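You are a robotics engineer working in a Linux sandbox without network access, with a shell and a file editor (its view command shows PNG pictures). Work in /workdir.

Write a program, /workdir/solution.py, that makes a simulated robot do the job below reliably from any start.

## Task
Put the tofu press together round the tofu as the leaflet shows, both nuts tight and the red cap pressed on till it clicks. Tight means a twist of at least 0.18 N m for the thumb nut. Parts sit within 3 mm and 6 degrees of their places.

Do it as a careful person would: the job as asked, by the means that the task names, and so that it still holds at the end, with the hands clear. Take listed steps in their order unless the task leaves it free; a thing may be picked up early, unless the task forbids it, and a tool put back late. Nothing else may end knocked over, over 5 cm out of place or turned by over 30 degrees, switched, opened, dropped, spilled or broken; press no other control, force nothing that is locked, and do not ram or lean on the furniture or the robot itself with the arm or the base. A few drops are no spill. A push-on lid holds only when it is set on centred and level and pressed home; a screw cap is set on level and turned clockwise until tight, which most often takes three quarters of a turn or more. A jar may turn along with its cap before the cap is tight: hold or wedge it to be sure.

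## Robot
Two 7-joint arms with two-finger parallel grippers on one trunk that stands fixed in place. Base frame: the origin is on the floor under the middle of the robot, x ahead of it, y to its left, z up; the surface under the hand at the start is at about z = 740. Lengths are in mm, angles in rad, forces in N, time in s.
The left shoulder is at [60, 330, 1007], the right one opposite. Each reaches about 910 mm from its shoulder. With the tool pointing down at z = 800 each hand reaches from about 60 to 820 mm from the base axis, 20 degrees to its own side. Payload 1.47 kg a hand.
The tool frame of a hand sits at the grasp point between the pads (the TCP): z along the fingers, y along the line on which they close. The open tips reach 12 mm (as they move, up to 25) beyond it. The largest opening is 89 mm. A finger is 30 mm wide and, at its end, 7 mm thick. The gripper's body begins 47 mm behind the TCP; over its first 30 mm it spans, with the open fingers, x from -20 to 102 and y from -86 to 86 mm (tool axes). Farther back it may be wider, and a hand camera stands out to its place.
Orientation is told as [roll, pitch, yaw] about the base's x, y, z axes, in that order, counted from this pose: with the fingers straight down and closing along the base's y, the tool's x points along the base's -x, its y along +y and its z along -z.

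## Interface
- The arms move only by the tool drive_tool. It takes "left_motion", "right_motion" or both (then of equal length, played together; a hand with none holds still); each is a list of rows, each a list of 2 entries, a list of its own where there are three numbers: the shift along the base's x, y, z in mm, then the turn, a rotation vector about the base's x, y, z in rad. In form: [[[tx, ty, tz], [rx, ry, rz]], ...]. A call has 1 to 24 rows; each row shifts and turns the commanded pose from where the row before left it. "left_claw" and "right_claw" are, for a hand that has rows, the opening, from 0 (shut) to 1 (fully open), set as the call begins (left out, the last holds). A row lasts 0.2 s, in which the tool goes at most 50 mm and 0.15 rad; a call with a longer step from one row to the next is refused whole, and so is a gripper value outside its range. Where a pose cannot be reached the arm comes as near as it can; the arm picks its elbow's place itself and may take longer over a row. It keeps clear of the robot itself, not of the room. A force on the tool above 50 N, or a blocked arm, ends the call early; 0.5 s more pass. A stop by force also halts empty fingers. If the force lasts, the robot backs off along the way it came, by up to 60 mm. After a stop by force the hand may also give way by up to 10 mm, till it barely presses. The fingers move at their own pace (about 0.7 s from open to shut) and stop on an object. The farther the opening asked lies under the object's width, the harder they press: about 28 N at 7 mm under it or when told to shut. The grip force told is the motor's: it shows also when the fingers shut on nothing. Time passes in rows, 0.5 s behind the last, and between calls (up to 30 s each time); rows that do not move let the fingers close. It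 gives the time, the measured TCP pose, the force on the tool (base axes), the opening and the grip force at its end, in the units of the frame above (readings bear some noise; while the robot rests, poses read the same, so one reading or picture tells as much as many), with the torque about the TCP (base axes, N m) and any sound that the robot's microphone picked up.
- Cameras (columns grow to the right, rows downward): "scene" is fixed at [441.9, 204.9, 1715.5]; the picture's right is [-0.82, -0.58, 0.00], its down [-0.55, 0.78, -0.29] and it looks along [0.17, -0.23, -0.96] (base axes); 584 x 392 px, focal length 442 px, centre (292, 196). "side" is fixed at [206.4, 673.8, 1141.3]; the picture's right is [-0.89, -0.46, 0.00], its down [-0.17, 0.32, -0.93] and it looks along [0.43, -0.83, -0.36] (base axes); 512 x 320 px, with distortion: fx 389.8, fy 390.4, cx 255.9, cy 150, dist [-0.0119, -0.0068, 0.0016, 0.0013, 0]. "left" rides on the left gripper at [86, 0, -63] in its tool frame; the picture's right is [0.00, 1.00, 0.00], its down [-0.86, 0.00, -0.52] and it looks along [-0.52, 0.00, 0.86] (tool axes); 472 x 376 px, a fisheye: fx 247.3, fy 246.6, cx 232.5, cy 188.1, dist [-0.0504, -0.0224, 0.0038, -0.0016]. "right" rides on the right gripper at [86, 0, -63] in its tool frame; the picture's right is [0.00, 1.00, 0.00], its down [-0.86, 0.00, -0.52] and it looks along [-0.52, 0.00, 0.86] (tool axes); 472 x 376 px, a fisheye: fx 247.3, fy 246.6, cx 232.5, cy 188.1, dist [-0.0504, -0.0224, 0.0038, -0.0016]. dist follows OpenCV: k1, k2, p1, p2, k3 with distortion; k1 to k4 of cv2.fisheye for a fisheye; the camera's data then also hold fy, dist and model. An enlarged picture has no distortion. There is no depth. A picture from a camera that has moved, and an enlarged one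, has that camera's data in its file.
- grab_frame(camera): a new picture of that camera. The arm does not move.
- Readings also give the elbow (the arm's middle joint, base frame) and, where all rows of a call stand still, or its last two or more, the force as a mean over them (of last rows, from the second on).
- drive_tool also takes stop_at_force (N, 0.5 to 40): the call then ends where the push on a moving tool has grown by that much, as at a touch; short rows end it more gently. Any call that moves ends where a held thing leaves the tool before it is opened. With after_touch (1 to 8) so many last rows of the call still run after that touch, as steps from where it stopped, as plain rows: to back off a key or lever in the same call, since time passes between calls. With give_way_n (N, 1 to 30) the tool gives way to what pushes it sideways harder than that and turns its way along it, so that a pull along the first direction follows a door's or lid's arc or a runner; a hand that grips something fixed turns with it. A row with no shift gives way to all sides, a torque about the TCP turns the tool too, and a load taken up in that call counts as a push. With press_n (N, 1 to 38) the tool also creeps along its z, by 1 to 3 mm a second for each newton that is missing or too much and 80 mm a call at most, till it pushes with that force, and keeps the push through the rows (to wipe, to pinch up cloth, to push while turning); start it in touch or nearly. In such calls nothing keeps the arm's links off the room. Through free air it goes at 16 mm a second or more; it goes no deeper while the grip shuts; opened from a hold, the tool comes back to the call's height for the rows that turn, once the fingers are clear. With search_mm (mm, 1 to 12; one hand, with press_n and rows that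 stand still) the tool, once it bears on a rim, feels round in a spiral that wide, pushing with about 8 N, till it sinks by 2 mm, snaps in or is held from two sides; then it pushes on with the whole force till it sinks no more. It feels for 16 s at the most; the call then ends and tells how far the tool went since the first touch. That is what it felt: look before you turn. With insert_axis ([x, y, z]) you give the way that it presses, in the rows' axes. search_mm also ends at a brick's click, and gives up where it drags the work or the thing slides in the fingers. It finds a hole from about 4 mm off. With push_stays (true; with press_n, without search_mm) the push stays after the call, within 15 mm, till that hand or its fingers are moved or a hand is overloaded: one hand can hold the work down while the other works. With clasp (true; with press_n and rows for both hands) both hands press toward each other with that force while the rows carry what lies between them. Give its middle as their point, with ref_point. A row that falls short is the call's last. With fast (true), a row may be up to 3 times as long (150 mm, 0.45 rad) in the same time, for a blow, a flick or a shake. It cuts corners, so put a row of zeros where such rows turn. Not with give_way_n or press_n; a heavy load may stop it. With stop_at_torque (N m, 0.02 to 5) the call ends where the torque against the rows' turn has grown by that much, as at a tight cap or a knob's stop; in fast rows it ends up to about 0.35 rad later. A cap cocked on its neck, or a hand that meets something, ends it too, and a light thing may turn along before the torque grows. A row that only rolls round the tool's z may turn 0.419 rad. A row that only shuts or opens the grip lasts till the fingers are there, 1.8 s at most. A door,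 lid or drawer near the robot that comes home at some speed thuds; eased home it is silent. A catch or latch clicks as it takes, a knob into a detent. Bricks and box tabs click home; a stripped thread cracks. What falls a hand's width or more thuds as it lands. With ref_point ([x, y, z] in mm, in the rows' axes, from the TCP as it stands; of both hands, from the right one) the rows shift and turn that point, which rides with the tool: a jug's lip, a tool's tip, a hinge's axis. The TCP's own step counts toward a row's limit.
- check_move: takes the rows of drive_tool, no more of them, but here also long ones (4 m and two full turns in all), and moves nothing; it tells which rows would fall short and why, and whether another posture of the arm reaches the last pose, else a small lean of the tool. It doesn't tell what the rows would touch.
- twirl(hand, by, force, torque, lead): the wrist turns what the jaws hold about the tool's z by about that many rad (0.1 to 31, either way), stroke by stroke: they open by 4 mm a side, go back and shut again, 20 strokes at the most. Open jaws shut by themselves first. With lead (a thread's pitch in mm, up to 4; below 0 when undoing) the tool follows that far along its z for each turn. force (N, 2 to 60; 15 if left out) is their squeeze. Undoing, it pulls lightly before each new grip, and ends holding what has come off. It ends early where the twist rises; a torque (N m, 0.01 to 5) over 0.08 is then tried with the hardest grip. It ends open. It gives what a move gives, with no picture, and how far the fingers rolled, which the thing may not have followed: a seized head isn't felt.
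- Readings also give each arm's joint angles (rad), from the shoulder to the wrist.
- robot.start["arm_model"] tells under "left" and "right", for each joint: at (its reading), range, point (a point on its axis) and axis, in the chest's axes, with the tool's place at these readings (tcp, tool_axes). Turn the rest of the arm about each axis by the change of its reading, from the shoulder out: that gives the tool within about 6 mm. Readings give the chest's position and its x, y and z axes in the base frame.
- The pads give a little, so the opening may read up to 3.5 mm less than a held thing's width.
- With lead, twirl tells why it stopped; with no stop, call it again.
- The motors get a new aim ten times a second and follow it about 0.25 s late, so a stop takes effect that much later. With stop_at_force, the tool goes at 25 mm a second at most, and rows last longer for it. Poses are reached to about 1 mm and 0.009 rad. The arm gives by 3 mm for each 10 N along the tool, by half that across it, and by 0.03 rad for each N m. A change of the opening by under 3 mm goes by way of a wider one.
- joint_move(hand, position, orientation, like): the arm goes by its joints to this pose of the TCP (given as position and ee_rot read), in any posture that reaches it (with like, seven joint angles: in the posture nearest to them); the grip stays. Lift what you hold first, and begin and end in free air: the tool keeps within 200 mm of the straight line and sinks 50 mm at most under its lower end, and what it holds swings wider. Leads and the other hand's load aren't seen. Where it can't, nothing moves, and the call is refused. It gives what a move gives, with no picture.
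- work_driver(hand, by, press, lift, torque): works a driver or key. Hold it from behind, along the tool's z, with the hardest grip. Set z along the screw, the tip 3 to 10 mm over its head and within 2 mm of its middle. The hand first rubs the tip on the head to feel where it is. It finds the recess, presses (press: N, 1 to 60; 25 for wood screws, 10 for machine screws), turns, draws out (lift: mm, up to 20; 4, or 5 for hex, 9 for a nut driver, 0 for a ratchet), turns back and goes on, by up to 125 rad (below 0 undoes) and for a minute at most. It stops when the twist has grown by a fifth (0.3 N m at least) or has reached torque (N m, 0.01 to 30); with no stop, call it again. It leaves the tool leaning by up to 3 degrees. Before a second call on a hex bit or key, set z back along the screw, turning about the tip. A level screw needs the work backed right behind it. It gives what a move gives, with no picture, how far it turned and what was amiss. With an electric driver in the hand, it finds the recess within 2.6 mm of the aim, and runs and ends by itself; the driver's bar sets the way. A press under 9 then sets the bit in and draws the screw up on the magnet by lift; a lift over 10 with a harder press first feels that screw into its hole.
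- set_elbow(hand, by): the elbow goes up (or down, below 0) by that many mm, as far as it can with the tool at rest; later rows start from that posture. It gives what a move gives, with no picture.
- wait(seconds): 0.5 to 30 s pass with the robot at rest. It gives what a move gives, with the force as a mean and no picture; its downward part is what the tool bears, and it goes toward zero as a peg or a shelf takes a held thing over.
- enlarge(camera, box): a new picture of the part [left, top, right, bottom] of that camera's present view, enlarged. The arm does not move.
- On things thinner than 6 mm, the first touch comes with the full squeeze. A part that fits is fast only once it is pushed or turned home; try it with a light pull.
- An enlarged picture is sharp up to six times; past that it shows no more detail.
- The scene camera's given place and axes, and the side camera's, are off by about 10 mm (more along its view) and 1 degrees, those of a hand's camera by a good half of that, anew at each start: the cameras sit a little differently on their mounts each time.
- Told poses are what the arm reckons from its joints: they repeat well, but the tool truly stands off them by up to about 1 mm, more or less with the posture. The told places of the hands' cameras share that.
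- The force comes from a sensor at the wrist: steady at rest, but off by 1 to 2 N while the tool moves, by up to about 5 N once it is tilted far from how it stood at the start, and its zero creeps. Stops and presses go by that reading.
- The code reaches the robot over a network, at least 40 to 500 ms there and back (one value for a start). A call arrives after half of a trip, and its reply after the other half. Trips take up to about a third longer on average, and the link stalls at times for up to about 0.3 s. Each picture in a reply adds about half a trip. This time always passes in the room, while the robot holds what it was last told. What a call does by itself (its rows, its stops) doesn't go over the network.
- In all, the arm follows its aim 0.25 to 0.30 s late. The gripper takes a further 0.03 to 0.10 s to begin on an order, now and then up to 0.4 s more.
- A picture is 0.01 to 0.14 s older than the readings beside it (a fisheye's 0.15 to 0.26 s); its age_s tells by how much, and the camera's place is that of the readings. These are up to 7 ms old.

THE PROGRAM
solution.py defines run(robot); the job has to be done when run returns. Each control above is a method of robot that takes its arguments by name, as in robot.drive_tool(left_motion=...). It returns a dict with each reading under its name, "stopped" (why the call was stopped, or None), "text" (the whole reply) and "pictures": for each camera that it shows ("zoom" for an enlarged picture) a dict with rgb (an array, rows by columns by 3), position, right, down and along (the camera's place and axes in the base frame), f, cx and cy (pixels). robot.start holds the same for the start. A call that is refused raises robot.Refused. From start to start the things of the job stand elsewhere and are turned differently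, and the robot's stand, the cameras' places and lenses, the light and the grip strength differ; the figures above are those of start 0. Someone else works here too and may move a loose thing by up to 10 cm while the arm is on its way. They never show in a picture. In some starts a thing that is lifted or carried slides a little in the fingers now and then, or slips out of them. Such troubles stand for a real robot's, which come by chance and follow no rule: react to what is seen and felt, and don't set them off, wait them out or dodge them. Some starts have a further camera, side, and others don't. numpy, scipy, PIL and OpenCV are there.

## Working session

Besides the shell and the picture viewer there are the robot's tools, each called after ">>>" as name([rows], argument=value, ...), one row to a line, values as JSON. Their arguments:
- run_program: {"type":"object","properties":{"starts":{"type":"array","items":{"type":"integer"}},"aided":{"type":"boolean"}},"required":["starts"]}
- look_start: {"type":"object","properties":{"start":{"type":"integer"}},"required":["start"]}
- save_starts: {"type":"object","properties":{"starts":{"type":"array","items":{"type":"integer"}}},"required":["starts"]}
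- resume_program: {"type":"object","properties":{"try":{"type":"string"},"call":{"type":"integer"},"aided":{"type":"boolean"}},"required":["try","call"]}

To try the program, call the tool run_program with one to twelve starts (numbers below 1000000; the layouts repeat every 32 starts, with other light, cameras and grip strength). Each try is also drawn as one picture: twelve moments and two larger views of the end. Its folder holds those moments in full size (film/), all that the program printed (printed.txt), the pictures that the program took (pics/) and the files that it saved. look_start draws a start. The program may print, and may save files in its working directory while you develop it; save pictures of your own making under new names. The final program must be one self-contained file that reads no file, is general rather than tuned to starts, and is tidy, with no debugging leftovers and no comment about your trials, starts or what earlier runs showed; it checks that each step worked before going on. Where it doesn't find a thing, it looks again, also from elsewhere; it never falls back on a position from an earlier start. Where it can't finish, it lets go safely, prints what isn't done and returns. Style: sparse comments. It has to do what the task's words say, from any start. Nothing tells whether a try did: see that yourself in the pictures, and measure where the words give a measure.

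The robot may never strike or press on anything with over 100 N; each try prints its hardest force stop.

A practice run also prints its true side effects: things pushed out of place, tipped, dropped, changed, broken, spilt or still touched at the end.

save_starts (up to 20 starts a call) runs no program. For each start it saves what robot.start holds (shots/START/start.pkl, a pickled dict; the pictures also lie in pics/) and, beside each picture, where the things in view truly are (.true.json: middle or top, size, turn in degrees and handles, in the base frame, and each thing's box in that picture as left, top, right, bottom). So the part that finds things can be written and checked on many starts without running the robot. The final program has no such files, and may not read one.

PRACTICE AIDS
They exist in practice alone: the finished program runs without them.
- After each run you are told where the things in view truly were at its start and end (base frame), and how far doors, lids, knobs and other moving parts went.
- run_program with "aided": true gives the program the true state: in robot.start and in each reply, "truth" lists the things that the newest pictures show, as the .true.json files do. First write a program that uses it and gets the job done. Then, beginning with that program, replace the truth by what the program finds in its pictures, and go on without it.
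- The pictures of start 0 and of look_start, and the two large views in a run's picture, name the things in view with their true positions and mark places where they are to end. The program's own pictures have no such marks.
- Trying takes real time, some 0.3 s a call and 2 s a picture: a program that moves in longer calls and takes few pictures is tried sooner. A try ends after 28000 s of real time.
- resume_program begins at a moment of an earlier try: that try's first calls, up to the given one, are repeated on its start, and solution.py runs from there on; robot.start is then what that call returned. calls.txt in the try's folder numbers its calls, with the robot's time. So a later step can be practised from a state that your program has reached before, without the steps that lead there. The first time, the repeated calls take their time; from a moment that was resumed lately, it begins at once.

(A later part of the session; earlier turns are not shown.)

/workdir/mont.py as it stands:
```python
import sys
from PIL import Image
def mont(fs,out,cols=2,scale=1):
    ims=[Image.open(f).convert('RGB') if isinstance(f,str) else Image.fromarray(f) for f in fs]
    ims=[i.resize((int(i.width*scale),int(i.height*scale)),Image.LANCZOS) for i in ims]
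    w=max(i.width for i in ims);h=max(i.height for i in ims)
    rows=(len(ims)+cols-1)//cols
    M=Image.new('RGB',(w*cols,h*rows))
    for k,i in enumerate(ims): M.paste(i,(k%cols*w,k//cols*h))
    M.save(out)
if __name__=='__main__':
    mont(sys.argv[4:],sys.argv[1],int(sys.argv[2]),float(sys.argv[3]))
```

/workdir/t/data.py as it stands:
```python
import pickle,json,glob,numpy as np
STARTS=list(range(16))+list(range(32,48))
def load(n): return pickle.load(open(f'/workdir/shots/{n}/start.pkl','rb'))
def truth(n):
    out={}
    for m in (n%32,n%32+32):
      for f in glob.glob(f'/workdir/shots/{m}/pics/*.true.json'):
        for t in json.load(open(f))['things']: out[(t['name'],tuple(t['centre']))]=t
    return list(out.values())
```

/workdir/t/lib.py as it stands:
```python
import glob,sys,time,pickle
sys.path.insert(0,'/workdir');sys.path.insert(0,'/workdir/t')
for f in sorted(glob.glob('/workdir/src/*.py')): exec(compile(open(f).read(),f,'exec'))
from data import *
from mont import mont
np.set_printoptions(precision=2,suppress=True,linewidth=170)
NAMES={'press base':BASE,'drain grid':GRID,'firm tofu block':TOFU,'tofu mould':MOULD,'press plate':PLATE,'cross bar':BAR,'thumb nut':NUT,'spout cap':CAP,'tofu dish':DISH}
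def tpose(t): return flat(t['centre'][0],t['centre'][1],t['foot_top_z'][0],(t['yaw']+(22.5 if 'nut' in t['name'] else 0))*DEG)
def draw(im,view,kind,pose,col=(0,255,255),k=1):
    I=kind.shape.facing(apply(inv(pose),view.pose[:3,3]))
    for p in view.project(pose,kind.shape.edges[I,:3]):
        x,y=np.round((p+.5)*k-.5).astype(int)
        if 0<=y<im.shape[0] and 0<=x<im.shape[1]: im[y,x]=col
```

>>> run_program(starts=[99,100,101,102,103,104,105,106,107,108,109,110], aided=true)

```text
start 99: the program ran to its end; ended at 699 s after 398 calls; force stops 0; side effects: none; picture: runs/029_start99/film.png
truly, at the start (base frame, mm): press base middle [522.0, -9.0, 807.0], turned -135.0 degrees; drain grid middle [424.0, 209.0, 748.0], turned -157.0 degrees; firm tofu block middle [624.0, 371.0, 758.0], turned 154.0 degrees; tofu mould middle [415.0, -279.0, 769.0], turned -118.0 degrees; press plate middle [773.0, 56.0, 757.0], turned 174.0 degrees; cross bar middle [711.0, -147.0, 748.0], turned -77.0 degrees; thumb nut middle [489.0, 296.0, 749.0], turned -15.0 degrees; thumb nut middle [900.0, -193.0, 749.0], turned 81.0 degrees; spout cap middle [599.0, -222.0, 750.0], turned -145.0 degrees; tofu dish middle [695.0, 210.0, 745.0], turned -90.0 degrees
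truly, at the end (base frame, mm): press base middle [522.0, -8.0, 807.0], turned -135.0 degrees; drain grid middle [528.0, -14.0, 772.0], turned -135.0 degrees; firm tofu block middle [528.0, -14.0, 798.0], turned 45.0 degrees; tofu mould middle [529.0, -13.0, 799.0], turned 45.0 degrees; press plate middle [529.0, -14.0, 833.0], turned -134.0 degrees; cross bar middle [528.0, -14.0, 859.0], turned -135.0 degrees; thumb nut middle [590.0, 49.0, 876.0], turned -55.0 degrees; thumb nut middle [466.0, -76.0, 876.0], turned 172.0 degrees; spout cap middle [453.0, -10.0, 780.0], turned -146.0 degrees
The press is put together.
calls 398 pictures 92 sim 699 real 1348 cpu 102

start 100: the program ran to its end; ended at 896 s after 462 calls; force stops 0; side effects: none; picture: runs/029_start100/film.png
truly, at the start (base frame, mm): press base middle [709.0, -22.0, 807.0], turned -11.0 degrees; drain grid middle [383.0, 212.0, 748.0], turned -138.0 degrees; firm tofu block middle [659.0, 255.0, 762.0], turned -89.0 degrees; tofu mould middle [386.0, -160.0, 769.0], turned -173.0 degrees; press plate middle [669.0, -324.0, 757.0], turned 114.0 degrees; cross bar middle [476.0, 15.0, 748.0], turned -146.0 degrees; thumb nut middle [761.0, 174.0, 749.0], turned 176.0 degrees; thumb nut middle [803.0, -206.0, 749.0], turned 101.0 degrees; spout cap middle [569.0, -306.0, 750.0], turned 116.0 degrees; tofu dish middle [659.0, 255.0, 745.0], turned -86.0 degrees
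truly, at the end (base frame, mm): press base middle [636.0, -71.0, 807.0], turned -40.0 degrees; drain grid middle [642.0, -65.0, 772.0], turned 140.0 degrees; firm tofu block middle [643.0, -65.0, 798.0], turned -40.0 degrees; tofu mould middle [642.0, -64.0, 799.0], turned 140.0 degrees; press plate middle [643.0, -65.0, 833.0], turned 140.0 degrees; cross bar middle [642.0, -64.0, 859.0], turned 140.0 degrees; thumb nut middle [574.0, -9.0, 876.0], turned -140.0 degrees; thumb nut middle [709.0, -121.0, 876.0], turned 83.0 degrees; spout cap middle [644.0, -140.0, 780.0], turned -150.0 degrees
Setback: the base is no longer where it was.
Setback: the nut has slipped out of the right hand.
The press is put together.
calls 462 pictures 116 sim 896 real 1643 cpu 117

start 101: the program ran to its end; ended at 897 s after 458 calls; force stops 0; side effects: none; picture: runs/029_start101/film.png
truly, at the start (base frame, mm): press base middle [676.0, -27.0, 807.0], turned -76.0 degrees; drain grid middle [487.0, 212.0, 748.0], turned 161.0 degrees; firm tofu block middle [604.0, 372.0, 758.0], turned 78.0 degrees; tofu mould middle [612.0, -275.0, 769.0], turned 137.0 degrees; press plate middle [678.0, -427.0, 757.0], turned -73.0 degrees; cross bar middle [464.0, -54.0, 748.0], turned 35.0 degrees; thumb nut middle [421.0, 306.0, 749.0], turned -39.0 degrees; thumb nut middle [772.0, -272.0, 749.0], turned -17.0 degrees; spout cap middle [505.0, -239.0, 750.0], turned -131.0 degrees; tofu dish middle [695.0, 210.0, 745.0], turned -90.0 degrees
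truly, at the end (base frame, mm): press base middle [676.0, -27.0, 807.0], turned -76.0 degrees; drain grid middle [684.0, -25.0, 772.0], turned -76.0 degrees; firm tofu block middle [684.0, -25.0, 798.0], turned 102.0 degrees; tofu mould middle [684.0, -24.0, 799.0], turned -76.0 degrees; press plate middle [685.0, -23.0, 833.0], turned -77.0 degrees; cross bar middle [684.0, -25.0, 859.0], turned 104.0 degrees; thumb nut middle [663.0, 60.0, 876.0], turned -110.0 degrees; thumb nut middle [704.0, -111.0, 876.0], turned -40.0 degrees; spout cap middle [641.0, -87.0, 780.0], turned -119.0 degrees
Setback: the grid has shifted in the fingers.
Setback: the mould has slipped out of the right hand.
The press is put together.
calls 458 pictures 118 sim 897 real 1559 cpu 114

start 102: the program ran to its end; ended at 680 s after 412 calls; force stops 0; side effects: none; picture: runs/029_start102/film.png
truly, at the start (base frame, mm): press base middle [545.0, -160.0, 807.0], turned 142.0 degrees; drain grid middle [559.0, 148.0, 748.0], turned -100.0 degrees; firm tofu block middle [716.0, 397.0, 758.0], turned 86.0 degrees; tofu mould middle [829.0, -416.0, 769.0], turned -38.0 degrees; press plate middle [577.0, -355.0, 757.0], turned -16.0 degrees; cross bar middle [765.0, -105.0, 748.0], turned -90.0 degrees; thumb nut middle [539.0, 9.0, 749.0], turned -125.0 degrees; thumb nut middle [793.0, -258.0, 749.0], turned -40.0 degrees; spout cap middle [677.0, -409.0, 750.0], turned -91.0 degrees
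truly, at the end (base frame, mm): press base middle [544.0, -159.0, 807.0], turned 141.0 degrees; drain grid middle [540.0, -165.0, 772.0], turned -39.0 degrees; firm tofu block middle [539.0, -165.0, 798.0], turned 141.0 degrees; tofu mould middle [540.0, -165.0, 799.0], turned -39.0 degrees; press plate middle [540.0, -164.0, 833.0], turned -39.0 degrees; cross bar middle [540.0, -165.0, 859.0], turned -39.0 degrees; thumb nut middle [471.0, -111.0, 876.0], turned 172.0 degrees; thumb nut middle [608.0, -221.0, 876.0], turned 86.0 degrees; spout cap middle [535.0, -91.0, 780.0], turned 14.0 degrees
The press is put together.
calls 412 pictures 99 sim 680 real 1388 cpu 108

start 103: the program ran to its end; ended at 826 s after 464 calls; force stops 0; side effects: none; picture: runs/029_start103/film.png
truly, at the start (base frame, mm): press base middle [499.0, 4.0, 807.0], turned -26.0 degrees; drain grid middle [686.0, 112.0, 748.0], turned 79.0 degrees; firm tofu block middle [727.0, 421.0, 758.0], turned 119.0 degrees; tofu mould middle [880.0, -298.0, 769.0], turned 1.0 degrees; press plate middle [681.0, -433.0, 757.0], turned -64.0 degrees; cross bar middle [822.0, 155.0, 748.0], turned -90.0 degrees; thumb nut middle [554.0, 265.0, 749.0], turned 145.0 degrees; thumb nut middle [766.0, -205.0, 749.0], turned 42.0 degrees; spout cap middle [669.0, -238.0, 750.0], turned 156.0 degrees
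truly, at the end (base frame, mm): press base middle [499.0, 4.0, 807.0], turned -26.0 degrees; drain grid middle [503.0, 11.0, 772.0], turned -26.0 degrees; firm tofu block middle [503.0, 11.0, 798.0], turned 154.0 degrees; tofu mould middle [503.0, 11.0, 799.0], turned -26.0 degrees; press plate middle [504.0, 11.0, 833.0], turned -26.0 degrees; cross bar middle [503.0, 11.0, 859.0], turned -26.0 degrees; thumb nut middle [423.0, 49.0, 876.0], turned 145.0 degrees; thumb nut middle [581.0, -27.0, 876.0], turned 145.0 degrees; spout cap middle [523.0, -61.0, 780.0], turned -104.0 degrees
Setback: the mould has slipped out of the right hand.
The press is put together.
calls 464 pictures 112 sim 826 real 1482 cpu 102

start 104: the program ran to its end; ended at 1046 s after 626 calls; force stops 0; side effects: none; picture: runs/029_start104/film.png
truly, at the start (base frame, mm): press base middle [501.0, 19.0, 807.0], turned 176.0 degrees; drain grid middle [591.0, 260.0, 748.0], turned 175.0 degrees; firm tofu block middle [744.0, 142.0, 762.0], turned -116.0 degrees; tofu mould middle [539.0, -143.0, 769.0], turned 153.0 degrees; press plate middle [650.0, -374.0, 757.0], turned 141.0 degrees; cross bar middle [799.0, -68.0, 748.0], turned 94.0 degrees; thumb nut middle [575.0, 367.0, 749.0], turned 51.0 degrees; thumb nut middle [657.0, -229.0, 749.0], turned -135.0 degrees; spout cap middle [773.0, -241.0, 750.0], turned -86.0 degrees
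truly, at the end (base frame, mm): press base middle [500.0, 19.0, 807.0], turned 176.0 degrees; drain grid middle [499.0, 11.0, 772.0], turned 176.0 degrees; firm tofu block middle [500.0, 11.0, 798.0], turned 176.0 degrees; tofu mould middle [498.0, 11.0, 799.0], turned 176.0 degrees; press plate middle [498.0, 11.0, 833.0], turned 176.0 degrees; cross bar middle [500.0, 11.0, 859.0], turned -4.0 degrees; thumb nut middle [412.0, 18.0, 876.0], turned -151.0 degrees; thumb nut middle [587.0, 4.0, 876.0], turned 75.0 degrees; spout cap middle [454.0, 71.0, 780.0], turned -147.0 degrees
Setback: the tofu has slipped out of the left hand.
Setback: the mould has slipped out of the left hand.
Setback: the bar has slipped out of the right hand.
Setback: the nut has slipped out of the right hand.
The press is put together.
calls 626 pictures 163 sim 1046 real 1837 cpu 135

start 105: the program ran to its end; ended at 672 s after 401 calls; force stops 0; side effects: none; picture: runs/029_start105/film.png
truly, at the start (base frame, mm): press base middle [603.0, 49.0, 807.0], turned 24.0 degrees; drain grid middle [483.0, 342.0, 748.0], turned 121.0 degrees; firm tofu block middle [677.0, 467.0, 758.0], turned -46.0 degrees; tofu mould middle [427.0, -145.0, 769.0], turned 170.0 degrees; press plate middle [711.0, -171.0, 757.0], turned -170.0 degrees; cross bar middle [803.0, 51.0, 748.0], turned 90.0 degrees; thumb nut middle [601.0, 337.0, 749.0], turned -34.0 degrees; thumb nut middle [652.0, -386.0, 749.0], turned -14.0 degrees; spout cap middle [479.0, -235.0, 750.0], turned 111.0 degrees; tofu dish middle [695.0, 310.0, 745.0], turned -90.0 degrees
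truly, at the end (base frame, mm): press base middle [603.0, 49.0, 807.0], turned 24.0 degrees; drain grid middle [600.0, 56.0, 772.0], turned 25.0 degrees; firm tofu block middle [600.0, 57.0, 798.0], turned -155.0 degrees; tofu mould middle [599.0, 56.0, 799.0], turned -155.0 degrees; press plate middle [598.0, 56.0, 833.0], turned -155.0 degrees; cross bar middle [600.0, 57.0, 859.0], turned 24.0 degrees; thumb nut middle [680.0, 92.0, 876.0], turned -33.0 degrees; thumb nut middle [520.0, 20.0, 876.0], turned 13.0 degrees; spout cap middle [668.0, 26.0, 780.0], turned 130.0 degrees
The press is put together.
calls 401 pictures 93 sim 672 real 1362 cpu 103

start 106: the program ran to its end; ended at 710 s after 430 calls; force stops 0; side effects: none; picture: runs/029_start106/film.png
truly, at the start (base frame, mm): press base middle [601.0, 8.0, 807.0], turned -154.0 degrees; drain grid middle [451.0, 186.0, 748.0], turned -35.0 degrees; firm tofu block middle [837.0, 232.0, 758.0], turned -109.0 degrees; tofu mould middle [600.0, -222.0, 769.0], turned -116.0 degrees; press plate middle [766.0, -283.0, 757.0], turned 172.0 degrees; cross bar middle [802.0, -23.0, 748.0], turned -101.0 degrees; thumb nut middle [604.0, 300.0, 749.0], turned -45.0 degrees; thumb nut middle [609.0, -401.0, 749.0], turned 5.0 degrees; spout cap middle [765.0, -429.0, 750.0], turned -1.0 degrees; tofu dish middle [745.0, 210.0, 745.0], turned -90.0 degrees
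truly, at the end (base frame, mm): press base middle [600.0, 8.0, 807.0], turned -154.0 degrees; drain grid middle [604.0, 1.0, 772.0], turned 26.0 degrees; firm tofu block middle [605.0, 1.0, 798.0], turned -154.0 degrees; tofu mould middle [604.0, 1.0, 799.0], turned -154.0 degrees; press plate middle [605.0, 2.0, 833.0], turned -154.0 degrees; cross bar middle [604.0, 1.0, 859.0], turned -154.0 degrees; thumb nut middle [683.0, 39.0, 876.0], turned -26.0 degrees; thumb nut middle [524.0, -38.0, 876.0], turned 104.0 degrees; spout cap middle [534.0, 29.0, 780.0], turned 67.0 degrees
The press is put together.
calls 430 pictures 99 sim 710 real 1371 cpu 97

start 107: the program ran to its end; ended at 680 s after 399 calls; force stops 0; side effects: none; picture: runs/029_start107/film.png
truly, at the start (base frame, mm): press base middle [639.0, 77.0, 807.0], turned -85.0 degrees; drain grid middle [480.0, 324.0, 748.0], turned 137.0 degrees; firm tofu block middle [491.0, 183.0, 758.0], turned 69.0 degrees; tofu mould middle [732.0, -247.0, 769.0], turned -167.0 degrees; press plate middle [547.0, -316.0, 757.0], turned 47.0 degrees; cross bar middle [761.0, 68.0, 748.0], turned -94.0 degrees; thumb nut middle [595.0, 267.0, 749.0], turned 85.0 degrees; thumb nut middle [501.0, -146.0, 749.0], turned 59.0 degrees; spout cap middle [640.0, -128.0, 750.0], turned -35.0 degrees; tofu dish middle [695.0, 310.0, 745.0], turned -90.0 degrees
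truly, at the end (base frame, mm): press base middle [639.0, 77.0, 807.0], turned -85.0 degrees; drain grid middle [647.0, 78.0, 772.0], turned 95.0 degrees; firm tofu block middle [647.0, 78.0, 798.0], turned 95.0 degrees; tofu mould middle [647.0, 78.0, 799.0], turned -85.0 degrees; press plate middle [647.0, 79.0, 833.0], turned 95.0 degrees; cross bar middle [647.0, 78.0, 859.0], turned -85.0 degrees; thumb nut middle [639.0, 165.0, 876.0], turned 43.0 degrees; thumb nut middle [655.0, -10.0, 876.0], turned 84.0 degrees; spout cap middle [596.0, 23.0, 780.0], turned -75.0 degrees
The press is put together.
calls 399 pictures 95 sim 680 real 1351 cpu 121

start 108: the program ran to its end; ended at 923 s after 451 calls; force stops 0; side effects: none; picture: runs/029_start108/film.png
truly, at the start (base frame, mm): press base middle [615.0, -10.0, 807.0], turned -93.0 degrees; drain grid middle [397.0, 172.0, 748.0], turned -161.0 degrees; firm tofu block middle [597.0, 232.0, 758.0], turned -91.0 degrees; tofu mould middle [756.0, -310.0, 769.0], turned -93.0 degrees; press plate middle [668.0, -236.0, 757.0], turned -79.0 degrees; cross bar middle [764.0, -14.0, 748.0], turned -82.0 degrees; thumb nut middle [490.0, 38.0, 749.0], turned 174.0 degrees; thumb nut middle [525.0, -206.0, 749.0], turned 87.0 degrees; spout cap middle [780.0, -206.0, 750.0], turned -140.0 degrees; tofu dish middle [695.0, 210.0, 745.0], turned -90.0 degrees
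truly, at the end (base frame, mm): press base middle [615.0, -10.0, 807.0], turned -93.0 degrees; drain grid middle [623.0, -11.0, 772.0], turned -93.0 degrees; firm tofu block middle [623.0, -10.0, 798.0], turned -93.0 degrees; tofu mould middle [623.0, -11.0, 799.0], turned -93.0 degrees; press plate middle [623.0, -12.0, 833.0], turned -93.0 degrees; cross bar middle [623.0, -10.0, 859.0], turned -93.0 degrees; thumb nut middle [627.0, 78.0, 876.0], turned 166.0 degrees; thumb nut middle [618.0, -98.0, 876.0], turned -58.0 degrees; spout cap middle [564.0, -57.0, 780.0], turned -119.0 degrees
Setback: the plate has slipped out of the right hand.
The press is put together.
calls 451 pictures 111 sim 923 real 1613 cpu 103

start 109: the program ran to its end; ended at 1004 s after 537 calls; force stops 0; side effects: none; picture: runs/029_start109/film.png
truly, at the start (base frame, mm): press base middle [707.0, -112.0, 807.0], turned -82.0 degrees; drain grid middle [526.0, 210.0, 748.0], turned -163.0 degrees; firm tofu block middle [567.0, 99.0, 758.0], turned 109.0 degrees; tofu mould middle [714.0, -543.0, 769.0], turned 156.0 degrees; press plate middle [500.0, -43.0, 757.0], turned 98.0 degrees; cross bar middle [838.0, -101.0, 748.0], turned -92.0 degrees; thumb nut middle [658.0, 267.0, 749.0], turned -60.0 degrees; thumb nut middle [457.0, -301.0, 749.0], turned -134.0 degrees; spout cap middle [770.0, -299.0, 750.0], turned -171.0 degrees
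truly, at the end (base frame, mm): press base middle [693.0, -130.0, 807.0], turned -79.0 degrees; drain grid middle [701.0, -128.0, 772.0], turned 101.0 degrees; firm tofu block middle [701.0, -128.0, 798.0], turned 101.0 degrees; tofu mould middle [701.0, -127.0, 799.0], turned -79.0 degrees; press plate middle [700.0, -127.0, 833.0], turned 101.0 degrees; cross bar middle [701.0, -128.0, 859.0], turned -79.0 degrees; thumb nut middle [683.0, -42.0, 876.0], turned 5.0 degrees; thumb nut middle [718.0, -215.0, 876.0], turned -137.0 degrees; spout cap middle [656.0, -189.0, 780.0], turned -121.0 degrees
Setback: the bar has slipped out of the right hand.
Setback: the nut has slipped out of the right hand.
The press is put together.
calls 537 pictures 142 sim 1004 real 1677 cpu 121

start 110: the program ran to its end; ended at 1004 s after 549 calls; force stops 0; side effects: none; picture: runs/029_start110/film.png
truly, at the start (base frame, mm): press base middle [705.0, -111.0, 807.0], turned 44.0 degrees; drain grid middle [535.0, 190.0, 748.0], turned 28.0 degrees; firm tofu block middle [678.0, 338.0, 762.0], turned -90.0 degrees; tofu mould middle [487.0, -257.0, 769.0], turned 100.0 degrees; press plate middle [421.0, -100.0, 757.0], turned -83.0 degrees; cross bar middle [793.0, 153.0, 748.0], turned -76.0 degrees; thumb nut middle [506.0, 312.0, 749.0], turned -52.0 degrees; thumb nut middle [711.0, -359.0, 749.0], turned -115.0 degrees; spout cap middle [799.0, -295.0, 750.0], turned -50.0 degrees
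truly, at the end (base frame, mm): press base middle [648.0, -140.0, 807.0], turned 58.0 degrees; drain grid middle [642.0, -135.0, 772.0], turned 58.0 degrees; firm tofu block middle [642.0, -135.0, 798.0], turned -122.0 degrees; tofu mould middle [642.0, -135.0, 799.0], turned 58.0 degrees; press plate middle [642.0, -134.0, 833.0], turned -122.0 degrees; cross bar middle [641.0, -135.0, 859.0], turned -122.0 degrees; thumb nut middle [688.0, -61.0, 876.0], turned 96.0 degrees; thumb nut middle [595.0, -210.0, 876.0], turned 2.0 degrees; spout cap middle [716.0, -123.0, 780.0], turned -5.0 degrees
Setback: the grid has slipped out of the right hand.
Setback: the bar has slipped out of the left hand.
The press is put together.
calls 549 pictures 136 sim 1004 real 1674 cpu 106
```

```bash
cd /workdir && python3 t/summ.py 29; for d in runs/027_* runs/029_*; do echo -n "$(basename $d) "; grep -B14 -A4 "verify .* plate" $d/trace.txt | grep "fit plate" | cut -d']' -f2- | tr '\n' ' ' | cut -c1-260; echo; done
```

```text
99 lean 0.43 j3 0.8 j7 2.65 F 4 leant 0 jm 1 elb 13 tw [0.45, 0.51] {} cap:snap
100 lean 0.60 j3 0.8 j7 2.68 F 6 leant 0 jm 0 elb 21 tw [0.56, 0.56] {} cap:snap
101 lean 0.58 j3 0.7 j7 2.59 F 5 leant 0 jm 0 elb 20 tw [0.49, 0.51] {'mould': 2} cap:snap
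102 lean 0.36 j3 0.6 j7 2.86 F 6 leant 0 jm 0 elb 12 tw [0.59, 0.51] {} cap:snap
103 lean 0.41 j3 1.1 j7 2.66 F 4 leant 0 jm 0 elb 22 tw [0.5, 0.49] {} cap:snap
104 lean 0.46 j3 0.9 j7 2.70 F 5 leant 0 jm 0 elb 44 tw [0.53, 0.49] {} cap:snap
105 lean 0.42 j3 0.7 j7 2.67 F 3 leant 0 jm 0 elb 15 tw [0.54, 0.53] {} cap:snap
106 lean 0.55 j3 1.0 j7 2.75 F 7 leant 0 jm 0 elb 26 tw [0.49, 0.46] {} cap:snap
107 lean 0.47 j3 0.8 j7 2.67 F 4 leant 0 jm 0 elb 18 tw [0.48, 0.49] {} cap:snap
108 lean 0.45 j3 0.8 j7 2.92 F 5 leant 0 jm 0 elb 31 tw [0.53, 0.54] {'tofu': 2, 'mould': 2} cap:snap
109 lean 0.44 j3 0.6 j7 2.47 F 6 leant 0 jm 0 elb 29 tw [0.52, 0.48] {} cap:snap
110 lean 0.42 j3 0.7 j7 2.50 F 6 leant 0 jm 0 elb 34 tw [0.64, 0.51] {'plate': 2} cap:snap
027_start66     fit plate 0.84 [672.6  88.7 850.8] 79.1 [ 0.1 -0.2] d [-0.2  0.2 -0.1] err [ 1.7 -0.4 -0.2] 0.1 tilt 0/1     fit plate 0.95 [672.5  89.  850.4] 79.1 [ 0.1 -0.5] d [-0.3  0.5 -0.5] err [ 1.5 -0.1 -0.6] 0.1 tilt 0/1     fit plate 0.87 [671.8  89.3 815.8] -10

027_start68     fit plate 0.91 [644.3 -65.1 850.6] 139.4 [-0.3  0.1] d [-0.  -0.2 -0. ] err [-1.8  1.  -1.4] 0.4 tilt 0/1     fit plate 0.96 [643.5 -64.8 815.7] -40.1 [ 0.1 -0. ] d [-5.9  4.4 -0.1] err [-1.5  0.2 -0.3] 0.9 tilt 0/0 

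027_start73     fit plate 1.00 [602.1  54.6 850.6] 23.5 [-0.  -0.2] d [ 0.1  0.1 -0. ] err [ 0.1 -0.4 -0.4] -0.5 tilt 0/0     fit plate 0.96 [600.3  57.4 815.8] 24.1 [-0. -0.] d [ 0.2  1.3 -0.2] err [ 0.3  0.4 -0.2] 0.1 tilt 0/0 

027_start74     fit plate 0.87 [602.7   1.3 852. ] -153.7 [-0.  -0.1] d [-0.1  0.2  0.1] err [-0.3  1.3 -1. ] 0.3 tilt 0/1     fit plate 1.00 [602.6   0.7 852.4] -153.5 [-0.5  1.4] d [-0.1 -0.4  0.5] err [-0.5  1.2 -0.6] 0.5 tilt 1/1     fit plate 0.85 [605.1   0.4 815.4]

027_start75     fit plate 0.59 [648.3  77.6 851.1] 94.7 [-0.3 -0. ] d [-0. -0. -0.] err [1.2 0.6 6.1] -0.3 tilt 0/1     fit plate 0.95 [648.1  77.4 844.3] 95.0 [-1.3 -0. ] d [-0.3 -0.2 -6.8] err [ 0.7  0.4 -0.7] -0.0 tilt 1/1     fit plate 0.92 [647.3  78.9 815.4] -85.0 [

027_start76     fit plate 0.97 [623.2 -10.1 851.3] 87.3 [-0.2 -0.1] d [-0.  0.  0.] err [ 0.1  2.9 -0.7] 0.3 tilt 0/1     fit plate 0.94 [624.1 -12.5 816. ] -92.8 [ 0.  -0.1] d [ 1.  -1.8 -0. ] err [ 0.1 -0.5  0. ] 0.2 tilt 0/0 

027_start77     fit plate 0.18 [ 703.  -127.9  851. ] 101.5 [-0.2  0.2] d [-0. -0. -0.] err [ 0.9 -1.8  5. ] -0.5 tilt 0/2     fit plate 1.00 [ 702.5 -126.7  845.6] 101.6 [-0.5  2.1] d [-0.5  1.1 -5.4] err [ 0.4 -0.1 -0.4] -0.4 tilt 2/2     fit plate 0.94 [ 702.9 -126.4  

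027_start78     fit plate 0.96 [ 641.1 -136.5  850.9] 58.3 [ 0.3 -0. ] d [ 0.1 -0.1 -0. ] err [-2.8 -2.5 -0.1] 0.3 tilt 0/2     fit plate 0.89 [ 641.8 -135.2  816.2] 57.9 [ 0.1 -0. ] d [ 1.2  1.6 -0.1] err [-1.1 -0.2  0.2] -0.1 tilt 0/0 

027_start79     fit plate 0.96 [502.6 -87.2 851.1] -30.9 [-0.1  0.2] d [-0.1 -0.1 -0. ] err [-1.4 -1.1 -0.9] 0.1 tilt 0/1     fit plate 0.93 [503.4 -86.8 815.7] -30.1 [-0.1 -0.1] d [ 0.3 -0.2 -0. ] err [-0.6 -0.8 -0.3] 0.9 tilt 0/0 

027_start96     fit plate 0.98 [652.9 -31.  850.4] 90.1 [-0.1  0.3] d [-0.2 -0.1  0.1] err [-1.1 -0.9 -1.6] 0.1 tilt 0/0     fit plate 0.91 [652.3 -31.4 815.5] -88.7 [0. 0.] d [-0.7 -0.5 -0.1] err [-1.7 -1.4 -0.5] 1.3 tilt 0/0 

027_start97     fit plate 0.86 [629.4  96.1 851. ] 93.5 [0.1 0.2] d [-0.1 -0.   0. ] err [ 0.4  0.1 -1. ] -0.5 tilt 0/1     fit plate 0.99 [628.5  96.2 851.5] 93.4 [0.4 0.1] d [-1.   0.1  0.6] err [-0.4  0.2 -0.5] -0.6 tilt 0/1     fit plate 0.86 [628.   96.2 815.5] 93.3 

027_start98     fit plate 0.96 [676.1  93.4 850.7] 81.7 [-0.1  0.1] d [-0.2 -0.  -0.1] err [ 1.1 -0.6 -1.3] -0.3 tilt 0/1     fit plate 0.88 [674.6  93.6 815.3] -98.3 [ 0. -0.] d [-1.5  0.1 -0.2] err [-0.4 -0.4 -0.7] -0.3 tilt 0/0 

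029_start100     fit plate 0.80 [642.7 -65.7 850.2] 140.6 [-0.2  0. ] d [ 0.  -0.1  0. ] err [-3.3  3.3 -1.8] 0.6 tilt 0/2     fit plate 0.99 [644.9 -67.4 851.5] 140.6 [ 1.1 -1. ] d [ 2.2 -1.8  1.3] err [-0.8  1.3 -0.5] 0.6 tilt 1/2     fit plate 0.97 [643.8 -64.8 815.5] -

029_start101     fit plate 0.98 [683.6 -24.2 850.5] 104.1 [-0.3  0.3] d [-0.1 -0.  -0. ] err [ 0.5 -2.2 -1.5] -0.9 tilt 0/2     fit plate 0.93 [684.  -22.2 815.5] -75.4 [0. 0.] d [ 0.2  1.8 -0.1] err [-0.   0.8 -0.5] 0.6 tilt 0/0 

029_start102     fit plate 0.98 [ 541.1 -166.6  851.4] 141.3 [-0.3  0.3] d [ 0.1 -0.1 -0. ] err [ 0.  -0.6 -0.6] 0.3 tilt 0/1     fit plate 1.00 [ 541.8 -165.3  815.7] 141.8 [-0.  -0.1] d [ 1.2  1.1 -0.2] err [ 0.8 -0.3 -0.3] 0.8 tilt 0/0 

029_start103     fit plate 0.95 [502.6  10.4 850.6] 154.2 [-0.3  0.1] d [-0.1 -0.1  0. ] err [-2.5  1.4 -1.4] 0.2 tilt 0/0     fit plate 0.99 [504.4  10.4 815.7] -25.7 [-0.  -0.1] d [ 2.2 -0.6 -0.2] err [ 0.4  0.3 -0.3] 0.3 tilt 0/0 

029_start104     fit plate 0.92 [500.4  12.7 851. ] 176.4 [0.2 0.1] d [ 0.1  0.1 -0. ] err [ 2.4 -0.3 -1. ] 0.4 tilt 0/1     fit plate 0.86 [497.1  11.  815.5] 176.8 [0.  0.1] d [-2.4 -0.2 -0.2] err [-0.9  0.  -0.5] 0.8 tilt 0/0 

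029_start105     fit plate 0.97 [599.8  56.1 850.9] 24.4 [ 0.1 -0.1] d [-0.2  0.1 -0.1] err [-0.2 -1.  -0.1] 0.4 tilt 0/1     fit plate 0.89 [597.3  56.3 815.5] 24.5 [0. 0.] d [-1.8  0.6 -0.1] err [-0.7  0.3 -0.5] 0.5 tilt 0/0 

029_start106     fit plate 0.83 [605.1   1.6 852.5] -154.0 [ 0.3 -0.3] d [-0.1  0.1 -0. ] err [-2.8 -1.5 -1.5] -0.0 tilt 0/2     fit plate 0.96 [606.6   2.5 853. ] -154.0 [1.9 0.4] d [1.4 1.  0.5] err [-0.8 -0.4 -1. ] -0.0 tilt 2/2     fit plate 0.96 [605.2   1.2 815.3] -1

029_start107     fit plate 0.92 [647.3  77.  850.3] 94.9 [-0.2  0.1] d [-0.   0.1 -0. ] err [ 0.2 -1.9 -0.7] -0.1 tilt 0/1     fit plate 0.98 [647.2  78.4 815.7] -85.4 [0.1 0. ] d [0.4 1.5 0. ] err [ 0.2 -0.5 -0.3] -0.4 tilt 0/0 

029_start108     fit plate 0.95 [623.4 -11.3 851. ] -92.5 [-0.1 -0.4] d [-0.   0.1 -0. ] err [ 1.4  1.6 -1. ] -0.5 tilt 0/2     fit plate 0.85 [624.3 -13.5 815.8] -92.9 [-0.1  0. ] d [ 0.5 -1.8 -0.1] err [ 1.3 -1.5 -0.2] 0.1 tilt 0/0 

029_start109     fit plate 0.95 [501.1 -46.4 764.4] 98.7 [ 0.4 -1.8] d [ 0.2 -2.2 -0.8] err [ 0.2 -3.9 -1.6] -0.3 tilt 2/0     fit plate 0.97 [ 701.4 -127.9  850.5] 101.9 [0.  0.1] d [-0.   0.1 -0. ] err [ 0.4 -3.9 -1.5] -0.1 tilt 0/2     fit plate 0.94 [ 701.4 -127.   815

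029_start110     fit plate 0.97 [ 641.9 -136.1  841.3] 58.8 [0.5 0.8] d [-0.4 -0.8 -9.1] err [-1.9 -1.8 -1.7] 0.8 tilt 1/2     fit plate 0.97 [ 641.8 -134.6  851.1] 58.8 [-0.1 -0.1] d [-0.  0. -0.] err [-1.2 -1.7 -1.9] 0.8 tilt 0/1     fit plate 0.85 [ 643.  -132.8  815.8]

029_start99     fit plate 0.67 [528.2 -13.  850.4] -134.4 [-0.   0.2] d [ 0.1 -0.1 -0. ] err [ 0.2  1.  -0.6] 0.6 tilt 0/1     fit plate 0.97 [528.2 -13.5 849.7] -134.9 [0.1 0.6] d [ 0.1 -0.5 -0.7] err [ 0.2  0.6 -1.3] 0.1 tilt 1/1     fit plate 0.84 [531.1 -12.7 816. ] -
```

```bash
cd /workdir && grep -B14 -A3 "SETBACK the base" runs/029_start100/trace.txt | cut -c1-200; grep -B16 -A8 "SETBACK the grid" runs/029_start101/trace.txt | cut -c1-200; grep -c " wait " runs/029_*/trace.txt
```

```text
[60 114s]   . l 2 [ 0.1  0.1 -1.7]  [791.0, -26.9, 902.0] F [0.6, 0.5, 0.3] M -0.05 w 35.5 0.1 j7 -0.04 el [ 0.5   1.   -0.09  0.91  0.1   0.7 ] 
[61 116s]   . l 11 [  0.   0. -50.] {'stop_at_force': 5} [790.8, -26.7, 852.9] F [-0.3, 0.6, -0.2] M -0.03 w 35.5 0.1 j7 -0.045 el [ 0.5   1.06 -0.08  0.96  0.1   0.6 ] 
[62 118s]   . l 3 [0. 0. 0.] {'left_claw': 7.0} [790.6, -27.6, 852.7] F [0.9, 0.1, 0.1] M 0.02 w 14.1 22.9 j7 -0.04 el [ 0.5   1.06 -0.09  0.94  0.1   0.62] 
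[63 124s]   . l 24 [-81.7 -81.7   0. ] {'stop_at_force': 25} [710.8, -107.6, 853.3] F [3.7, 0.7, -0.3] M -0.09 w 13.7 22.6 j7 0.148 el [ 0.71  0.92 -0.15  1.21  0.06  0.5 ] 
[64 125s]   . l 3 [-10.2 -10.2   0. ] {'stop_at_force': 25} [701.0, -117.2, 852.9] F [4.2, 1.8, 1.3] M -0.18 w 13.7 23.5 j7 0.152 el [ 0.75  0.92 -0.2   1.23  0.09  0.5 ] 
[65 128s]   . l 3 [0. 0. 0.] {'left_claw': 36.0} [701.0, -117.2, 853.0] F [0.6, 0.1, 0.1] M -0.03 w 35.5 0.1 j7 0.152 el [ 0.75  0.92 -0.2   1.23  0.09  0.5 ] 
[66 129s]   . l 5 [ 0.  0. 80.]  [699.0, -118.6, 932.4] F [0.3, 0.3, -0.2] M -0.03 w 35.5 0.1 j7 0.152 el [ 0.75  0.81 -0.2   1.16  0.07  0.66] 
[67 129s] look left v025
[67 129s]    moved press base [637. -71. 807.] -40.0 0
[67 129s]    fit base 0.39 [ 626.6 -111.9  739.8] -11.8 [-0.  0.] d [7.3 0.7 0. ] err [-10.5 -40.9   0.3] 28.2 tilt 0/0
[67 129s]    fit base 0.46 [657.2 -73.8 740. ] 138.6 [ 0. -0.] d [8.7 1.1 0. ] err [20.2 -2.8  0.5] 178.6 tilt 0/0
[67 129s]    fit base 0.49 [661.1 -71.9 740. ] 138.8 [ 0. -0.] d [ 3.9  1.9 -0. ] err [24.1 -0.9  0.5] 178.8 tilt 0/0
[67 129s]    fit base 0.53 [650.7 -69.2 740. ] -43.5 [-0. -0.] d [-6.5  4.6  0. ] err [13.7  1.8  0.5] -3.5 tilt 0/0
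[67 129s]    fit base 0.39 [ 626.6 -111.9  739.8] -11.8 [-0.  0.] d [7.3 0.7 0. ] err [-10.5 -40.9   0.3] 28.2 tilt 0/0
[67 129s] !! SETBACK the base is no longer where it was
[67 129s] -- clear_hands real 224 cpu 27
[68 136s]   . l 12 [-230.9  300.4    0. ]  [468.1, 181.4, 932.4] F [0.4, 0.2, -0.1] M -0.01 w 35.5 0.0 j7 0.469 el [ 0.68 -0.23 -0.33  2.44 -0.08  0.7 ] 
[69 138s]   . l 5 [-105.   136.9    0. ]  [363.6, 317.9, 933.0] F [0.2, 0.5, -0.2] M -0.01 w 35.5 0.1 j7 0.541 el [ 0.44 -0.67 -0.4   2.71 -0.26  1.  ] 
[79 159s]    fit grid 1.00 [487.  212.4 739.6] 161.1 [-0. -0.] d [-0.5  0.5 -0.2] err [-0.   0.4 -0.4] 0.1 tilt 0/0
[80 161s]   . r 6 [ -0.3   0.3 -15.1] {'stop_at_force': 4} [521.3, 200.4, 769.9] F [0.2, 0.3, 0.3] M 0.0 w 66.9 0.0 j7 1.227 el [ 0.8   1.1   0.12  0.93 -0.12  1.12] 
[81 163s]   . r 3 [0. 0. 0.] {'right_claw': 37.0} [522.0, 200.7, 770.8] F [0.4, 0.2, 0.7] M 0.0 w 49.6 27.7 j7 1.23 el [ 0.8   1.1   0.11  0.92 -0.12  1.13] 
[82 165s]   . r 6 [ 0.  0. 25.] {'stop_at_force': 8} [521.4, 201.0, 795.9] F [0.4, 0.1, -0.9] M -0.01 w 49.6 28.0 j7 1.23 el [ 0.8   1.06  0.11  0.91 -0.12  1.17] 
[83 165s] look right v030
[83 165s]    moved drain grid [487. 212. 773.] 162.0 0
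[83 165s]    fit grid 1.00 [485.9 213.1 764.3] 161.4 [ 0.  -0.1] d [-0.5  0.3 -0.3] err [-1.1  1.1 -0.7] -0.6 tilt 0/0
[84 165s] look scene v031
[84 165s] -- insert right real 345 cpu 50
[85 170s]   . r 9 [  -8.3 -221.5   10. ]  [512.8, -20.1, 805.8] F [0.2, 0.1, -0.6] M -0.01 w 49.6 27.5 j7 1.639 el [ 0.64  0.47 -0.04  1.9   0.03  0.78] 
[86 173s]   . r 10 [179.9 -40.6  18.8]  [693.7, -61.3, 824.7] F [0.3, 0.2, -0.8] M -0.01 w 49.6 28.0 j7 1.693 el [ 0.47  0.94 -0.12  1.04  0.09  1.16] 
[87 173s] look right v032
[87 173s]    moved drain grid [685. -26. 801.] 104.0 0
[87 173s]    fit grid 0.62 [684.6 -25.  793. ] 104.0 [-0.2  0.1] d [-0.4 -0.   0. ] err [-0.4  1.  -0. ] -0.0 tilt 0/0
[87 173s]    fit grid 0.63 [684.5 -25.2 793.1] 104.1 [-0.2  0.4] d [-0.5 -0.2  0.1] err [-0.5  0.8  0.1] 0.1 tilt 0/0
[87 173s]    fit grid 0.63 [684.6 -25.  793.2] 103.8 [-1.4 -0.1] d [-0.4 -0.   0.3] err [-0.6  1.   0.2] -0.2 tilt 1/0
[87 173s] !! SETBACK the grid has shifted in the fingers
[87 173s] -- clear_hands real 363 cpu 51
[88 176s]   . r 5 [ 0.  0. 20.] {'stop_at_force': 8} [693.9, -60.9, 844.9] F [0.2, 0.3, -0.8] M -0.01 w 49.6 28.2 j7 1.696 el [ 0.47  0.93 -0.12  1.01  0.09  1.21] 
[89 176s] look scene v033
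[89 176s]    moved drain grid [685. -26. 822.] 104.0 0
[89 176s] -- lay_down right real 371 cpu 52
[91 183s]   . r 17 [-125.5  -58.2  -55.3]  [567.2, -119.6, 789.3] F [0.2, 0.2, -0.7] M 0.0 w 49.6 27.8 j7 0.251 el [ 0.23  0.5   0.18  1.92 -0.14  0.73] 
[92 186s]   . r 13 [  0.   0. -24.] {'stop_at_force': 2.5} [567.7, -119.6, 770.9] F [0.3, 0.3, -0.2] M 0.0 w 49.6 27.2 j7 0.257 el [ 0.23  0.54  0.17  1.92 -0.15  0.69] stopped in row 12 (right hand):
[93 188s]   . r 3 [0. 0. 0.] {'right_claw': 61.6} [567.7, -119.6, 770.9] F [0.0, 0.2, -0.2] M 0.0 w 61.6 0.1 j7 0.25 el [ 0.23  0.54  0.18  1.92 -0.15  0.69] 
runs/029_start100/trace.txt:1
runs/029_start101/trace.txt:1
runs/029_start102/trace.txt:0
runs/029_start103/trace.txt:1
runs/029_start104/trace.txt:4
runs/029_start105/trace.txt:0
runs/029_start106/trace.txt:0
runs/029_start107/trace.txt:0
runs/029_start108/trace.txt:1
runs/029_start109/trace.txt:2
runs/029_start110/trace.txt:2
runs/029_start99/trace.txt:0
```

```bash
cd /workdir && awk '/== mount plate/,/== mount bar/' runs/029_start109/trace.txt | cut -c1-170;  awk '/== mount plate/,/== mount bar/' runs/029_start103/trace.txt | grep -v " \. " | cut -c1-170; cat t/show.py
```

```text
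[190 345s] == mount plate real 581 cpu 65
[190 345s] -- take plate real 583 cpu 67
[191 345s] chose right tilt 0 cost 0.00 open 42 
[192 354s]   . r set_elbow [0. 0. 0.] {'by': 200} [700.9, -126.8, 891.4] F [0.5, 0.0, 0.3] M 0.0 w 70.0 0.0 j7 -1.485 el [ 0.08  0.8   0.29  1.13 -0.04  1.21]  right hand
[193 357s]   . r 12 [-200.4   82.2  -30.5]  [501.1, -45.0, 860.5] F [0.7, -0.6, -0.2] M 0.0 w 70.0 0.0 j7 -1.044 el [ 0.26  0.32  0.34  1.97 -0.14  0.87] 
[194 358s]   . r 3 [0. 0. 0.] {'right_claw': 42.0} [501.2, -45.0, 860.6] F [0.6, -0.3, -0.2] M 0.0 w 42.0 0.1 j7 -1.044 el [ 0.26  0.32  0.34  1.97 -0.14  0.87] 
[195 358s] look right v061
[195 358s]    fit plate 0.93 [500.5 -43.4 739.8] 98.5 [ 0. -0.] d [ 0.   1.2 -0.2] err [ 0.5 -0.4 -0.2] 0.5 tilt 0/0
[196 358s] chose right tilt 0 cost 0.00 open 42 
[197 363s]   . r 4 [ -0.7   1.6 -52.9] {'stop_at_force': 8} [500.8, -42.8, 808.0] F [0.1, -0.2, -0.1] M 0.0 w 42.0 0.1 j7 -1.011 el [ 0.28  0.42  0.32  2.   -0.19  0.74] 
[198 364s]   . r 2 [-0.1 -0.3 -2.2]  [500.7, -43.1, 806.2] F [0.4, 0.0, -0.2] M 0.0 w 42.0 0.1 j7 -1.011 el [ 0.28  0.42  0.32  2.   -0.19  0.74] 
[199 364s] look right v062
[199 364s]    fit plate 0.97 [500.5 -44.1 739.7] 98.5 [ 0. -0.] d [-0.1 -0.7 -0.1] err [ 0.5 -1.1 -0.3] 0.5 tilt 0/0
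[200 368s]   . r 9 [ -0.2  -1.  -25.6] {'stop_at_force': 4} [500.6, -44.3, 780.2] F [0.3, 0.0, 0.3] M 0.0 w 42.0 0.0 j7 -0.993 el [ 0.28  0.47  0.3   2.01 -0.22  0.68] 
[201 369s]   . r 3 [0. 0. 0.] {'right_claw': 12.0} [500.6, -44.3, 780.4] F [0.3, 0.1, -0.1] M 0.0 w 24.1 28.2 j7 -0.995 el [ 0.28  0.47  0.3   2.01 -0.22  0.68] 
[202 371s]   . r 6 [ 0.  0. 25.] {'stop_at_force': 8} [500.9, -44.4, 806.0] F [0.1, -0.2, -0.9] M -0.01 w 24.1 28.0 j7 -1.012 el [ 0.27  0.42  0.32  2.   -0.19  0.74] 
[203 371s] look right v063
[203 371s]    moved press plate [501. -43. 783.] 99.0 0
[203 371s]    fit plate 0.95 [501.1 -46.4 764.4] 98.7 [ 0.4 -1.8] d [ 0.2 -2.2 -0.8] err [ 0.2 -3.9 -1.6] -0.3 tilt 2/0
[204 371s] look scene v064
[204 371s] -- insert right real 615 cpu 71
[205 377s]   . r 14 [200.2 -80.5  86.2]  [700.7, -124.7, 892.0] F [0.4, -0.2, -0.5] M 0.0 w 24.1 27.6 j7 -1.36 el [ 0.18  0.82  0.25  1.08 -0.22  1.27] 
[206 377s] look right v065
[206 377s]    moved press plate [ 701. -124.  869.] 102.0 2
[206 377s]    fit plate 0.97 [ 701.4 -127.9  850.5] 101.9 [0.  0.1] d [-0.   0.1 -0. ] err [ 0.4 -3.9 -1.5] -0.1 tilt 0/2
[207 377s] look right v066
[207 377s]    fit base 0.95 [ 693.8 -129.8  739.6] -77.9 [-0. -0.] d [-0.1  0.  -0.1] err [-0.2 -0.8  0.1] 0.1 tilt 0/0
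[208 380s]   . r 3 [  0.2  -0.3 -16.9] {'stop_at_force': 8} [701.5, -125.1, 874.9] F [0.3, -0.1, -0.4] M 0.0 w 24.1 28.1 j7 -1.356 el [ 0.18  0.83  0.25  1.1  -0.23  1.23
[209 381s]   . r 2 [-0.3  0.1 -1.9]  [701.2, -125.2, 873.2] F [0.5, 0.2, -0.7] M 0.0 w 24.1 27.5 j7 -1.354 el [ 0.17  0.83  0.25  1.11 -0.23  1.22] 
[210 384s]   . r 14 [  0.    0.  -20.1] {'stop_at_force': 3} [700.9, -125.4, 858.1] F [0.9, -1.4, 0.3] M 0.0 w 24.1 27.8 j7 -1.351 el [ 0.17  0.84  0.24  1.14 -0.23  1.19
[211 386s]   . r 3 [0. 0. 0.] {'right_claw': 36.1} [700.8, -124.8, 858.0] F [0.4, 0.2, 0.1] M 0.0 w 36.0 0.0 j7 -1.351 el [ 0.17  0.84  0.25  1.14 -0.23  1.19] 
[212 388s]   . r 5 [ 0.  0. 65.]  [700.3, -125.0, 923.6] F [0.7, -0.2, 0.4] M 0.0 w 36.0 0.1 j7 -1.367 el [ 0.18  0.81  0.25  1.01 -0.22  1.35] 
[212 388s] -- verify right plate real 635 cpu 71
[213 388s] look right v067
[213 388s]    moved press plate [ 701. -126.  833.] 102.0 0
[213 388s]    fit base 0.86 [ 694.1 -130.1  739.7] -78.0 [-0. -0.] d [ 0.4 -0.3  0. ] err [ 0.1 -1.1  0.2] 0.0 tilt 0/0
[213 388s]    fit plate 0.94 [ 701.4 -127.   815.5] -77.9 [-0. -0.] d [-0.5  1.5 -0.1] err [ 0.4 -1.  -0.5] 0.1 tilt 0/0
[214 388s] look scene v068
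[214 388s] == mount bar real 641 cpu 73
[236 430s] == mount plate real 711 cpu 80
[236 430s] -- take plate real 713 cpu 81
[237 430s] chose right tilt 0 cost 0.00 open 42 
[242 444s] look right v075
[242 444s]    fit plate 0.84 [ 680.7 -431.3  739.8] 116.1 [0. 0.] d [ 1.6  3.4 -0.2] err [-0.3  1.7 -0.2] 0.1 tilt 0/0
[243 444s] chose right tilt 0 cost 0.00 open 42 
[246 450s] look right v076
[246 450s]    fit plate 0.88 [ 680.6 -431.2  739.7] 116.4 [0. 0.] d [-0.1  0.2 -0.1] err [-0.4  1.8 -0.3] 0.4 tilt 0/0
[250 456s] look right v077
[250 456s]    moved press plate [ 681. -431.  782.] -64.0 0
[250 456s]    fit plate 0.95 [ 680.  -429.3  763.7] 116.7 [-0.5  0.3] d [-0.3  1.4 -1.1] err [-1.2  1.8 -1.3] 0.7 tilt 1/0
[251 456s] look scene v078
[251 456s] -- insert right real 747 cpu 85
[256 466s] look right v079
[256 466s]    moved press plate [505.   9. 869.] -26.0 0
[256 466s]    fit plate 0.95 [502.6  10.4 850.6] 154.2 [-0.3  0.1] d [-0.1 -0.1  0. ] err [-2.5  1.4 -1.4] 0.2 tilt 0/0
[257 466s] look right v080
[257 466s]    fit base 0.98 [499.5   3.4 739.8] -25.7 [-0.  -0.1] d [-0.1 -0.1 -0.1] err [ 0.4 -0.7  0.3] 0.3 tilt 0/0
[262 476s] -- verify right plate real 776 cpu 85
[263 476s] look right v081
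[263 476s]    moved press plate [504.  10. 833.] -26.0 0
[263 476s]    fit base 0.95 [498.8   3.8 739.8] -25.7 [-0.  -0.1] d [-0.7  0.4  0. ] err [-0.2 -0.3  0.3] 0.3 tilt 0/0
[263 476s]    fit plate 0.99 [504.4  10.4 815.7] -25.7 [-0.  -0.1] d [ 2.2 -0.6 -0.2] err [ 0.4  0.3 -0.3] 0.3 tilt 0/0
[264 476s] look scene v082
[264 476s] == mount bar real 779 cpu 86
exec(open('/workdir/t/lib.py').read())
KINDS={k.name:k for k in (*NAMES.values(),LEAFLET)}
def getview(run,i):
    d=pickle.load(open(glob.glob(f"/workdir/runs/{int(str(run).split(chr(46))[0]):03d}_start{(str(run).split(chr(46))+[chr(42)])[1]}"+f'/v{int(i):03d}.pkl')[0],'rb'))
    class C: correction=d['corr'];wood=d['wood'];mount=d['mount'] if 'mount' in d else told_pose(d['pic'])
    v=View(d['pic'],C);v.clear=np.unpackbits(d['clear'])[:v.clear.size].reshape(v.clear.shape);return v,d
if __name__=='__main__':
    ims=[]
    for a in sys.argv[2:]:
        r,i=a.split(':') if ':' in a else (sys.argv[1],a)
        v,d=getview(r,i);im=d['pic']['rgb'].copy();held=[a[2] for a in d['arms']]
        for n,p,m in d['things']:
            if p is not None and n not in held: draw(im,v,KINDS[n],p)
        for p,w,n,h in d['arms']:
            if n: draw(im,v,KINDS[n],p@h,(255,0,255))
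        im[cv2.morphologyEx(v.clear,cv2.MORPH_GRADIENT,np.ones((2,2)))>0]=(60,60,255);ims.append(im)
    mont(ims,'/workdir/t/a.png',min(len(ims),3))
```

```bash
cd /workdir && python3 t/show.py 29.109 62 63 65 29.103:76 29.103:77 29.103:79; cat t/lib.py | head -40; cat t/raw.py
```

```text
import glob,sys,time,pickle
sys.path.insert(0,'/workdir');sys.path.insert(0,'/workdir/t')
for f in sorted(glob.glob('/workdir/src/*.py')): exec(compile(open(f).read(),f,'exec'))
from data import *
from mont import mont
np.set_printoptions(precision=2,suppress=True,linewidth=170)
NAMES={'press base':BASE,'drain grid':GRID,'firm tofu block':TOFU,'tofu mould':MOULD,'press plate':PLATE,'cross bar':BAR,'thumb nut':NUT,'spout cap':CAP,'tofu dish':DISH}
def tpose(t): return flat(t['centre'][0],t['centre'][1],t['foot_top_z'][0],(t['yaw']+(22.5 if 'nut' in t['name'] else 0))*DEG)
def draw(im,view,kind,pose,col=(0,255,255),k=1):
    I=kind.shape.facing(apply(inv(pose),view.pose[:3,3]))
    for p in view.project(pose,kind.shape.edges[I,:3]):
        x,y=np.round((p+.5)*k-.5).astype(int)
        if 0<=y<im.shape[0] and 0<=x<im.shape[1]: im[y,x]=col
exec(open('/workdir/t/show.py').read().split("if __name__")[0])
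ims=[getview(*a.split(':'))[1]['pic']['rgb'] for a in sys.argv[1:]]
mont(ims,'/workdir/t/a.png',min(len(ims),4))
```

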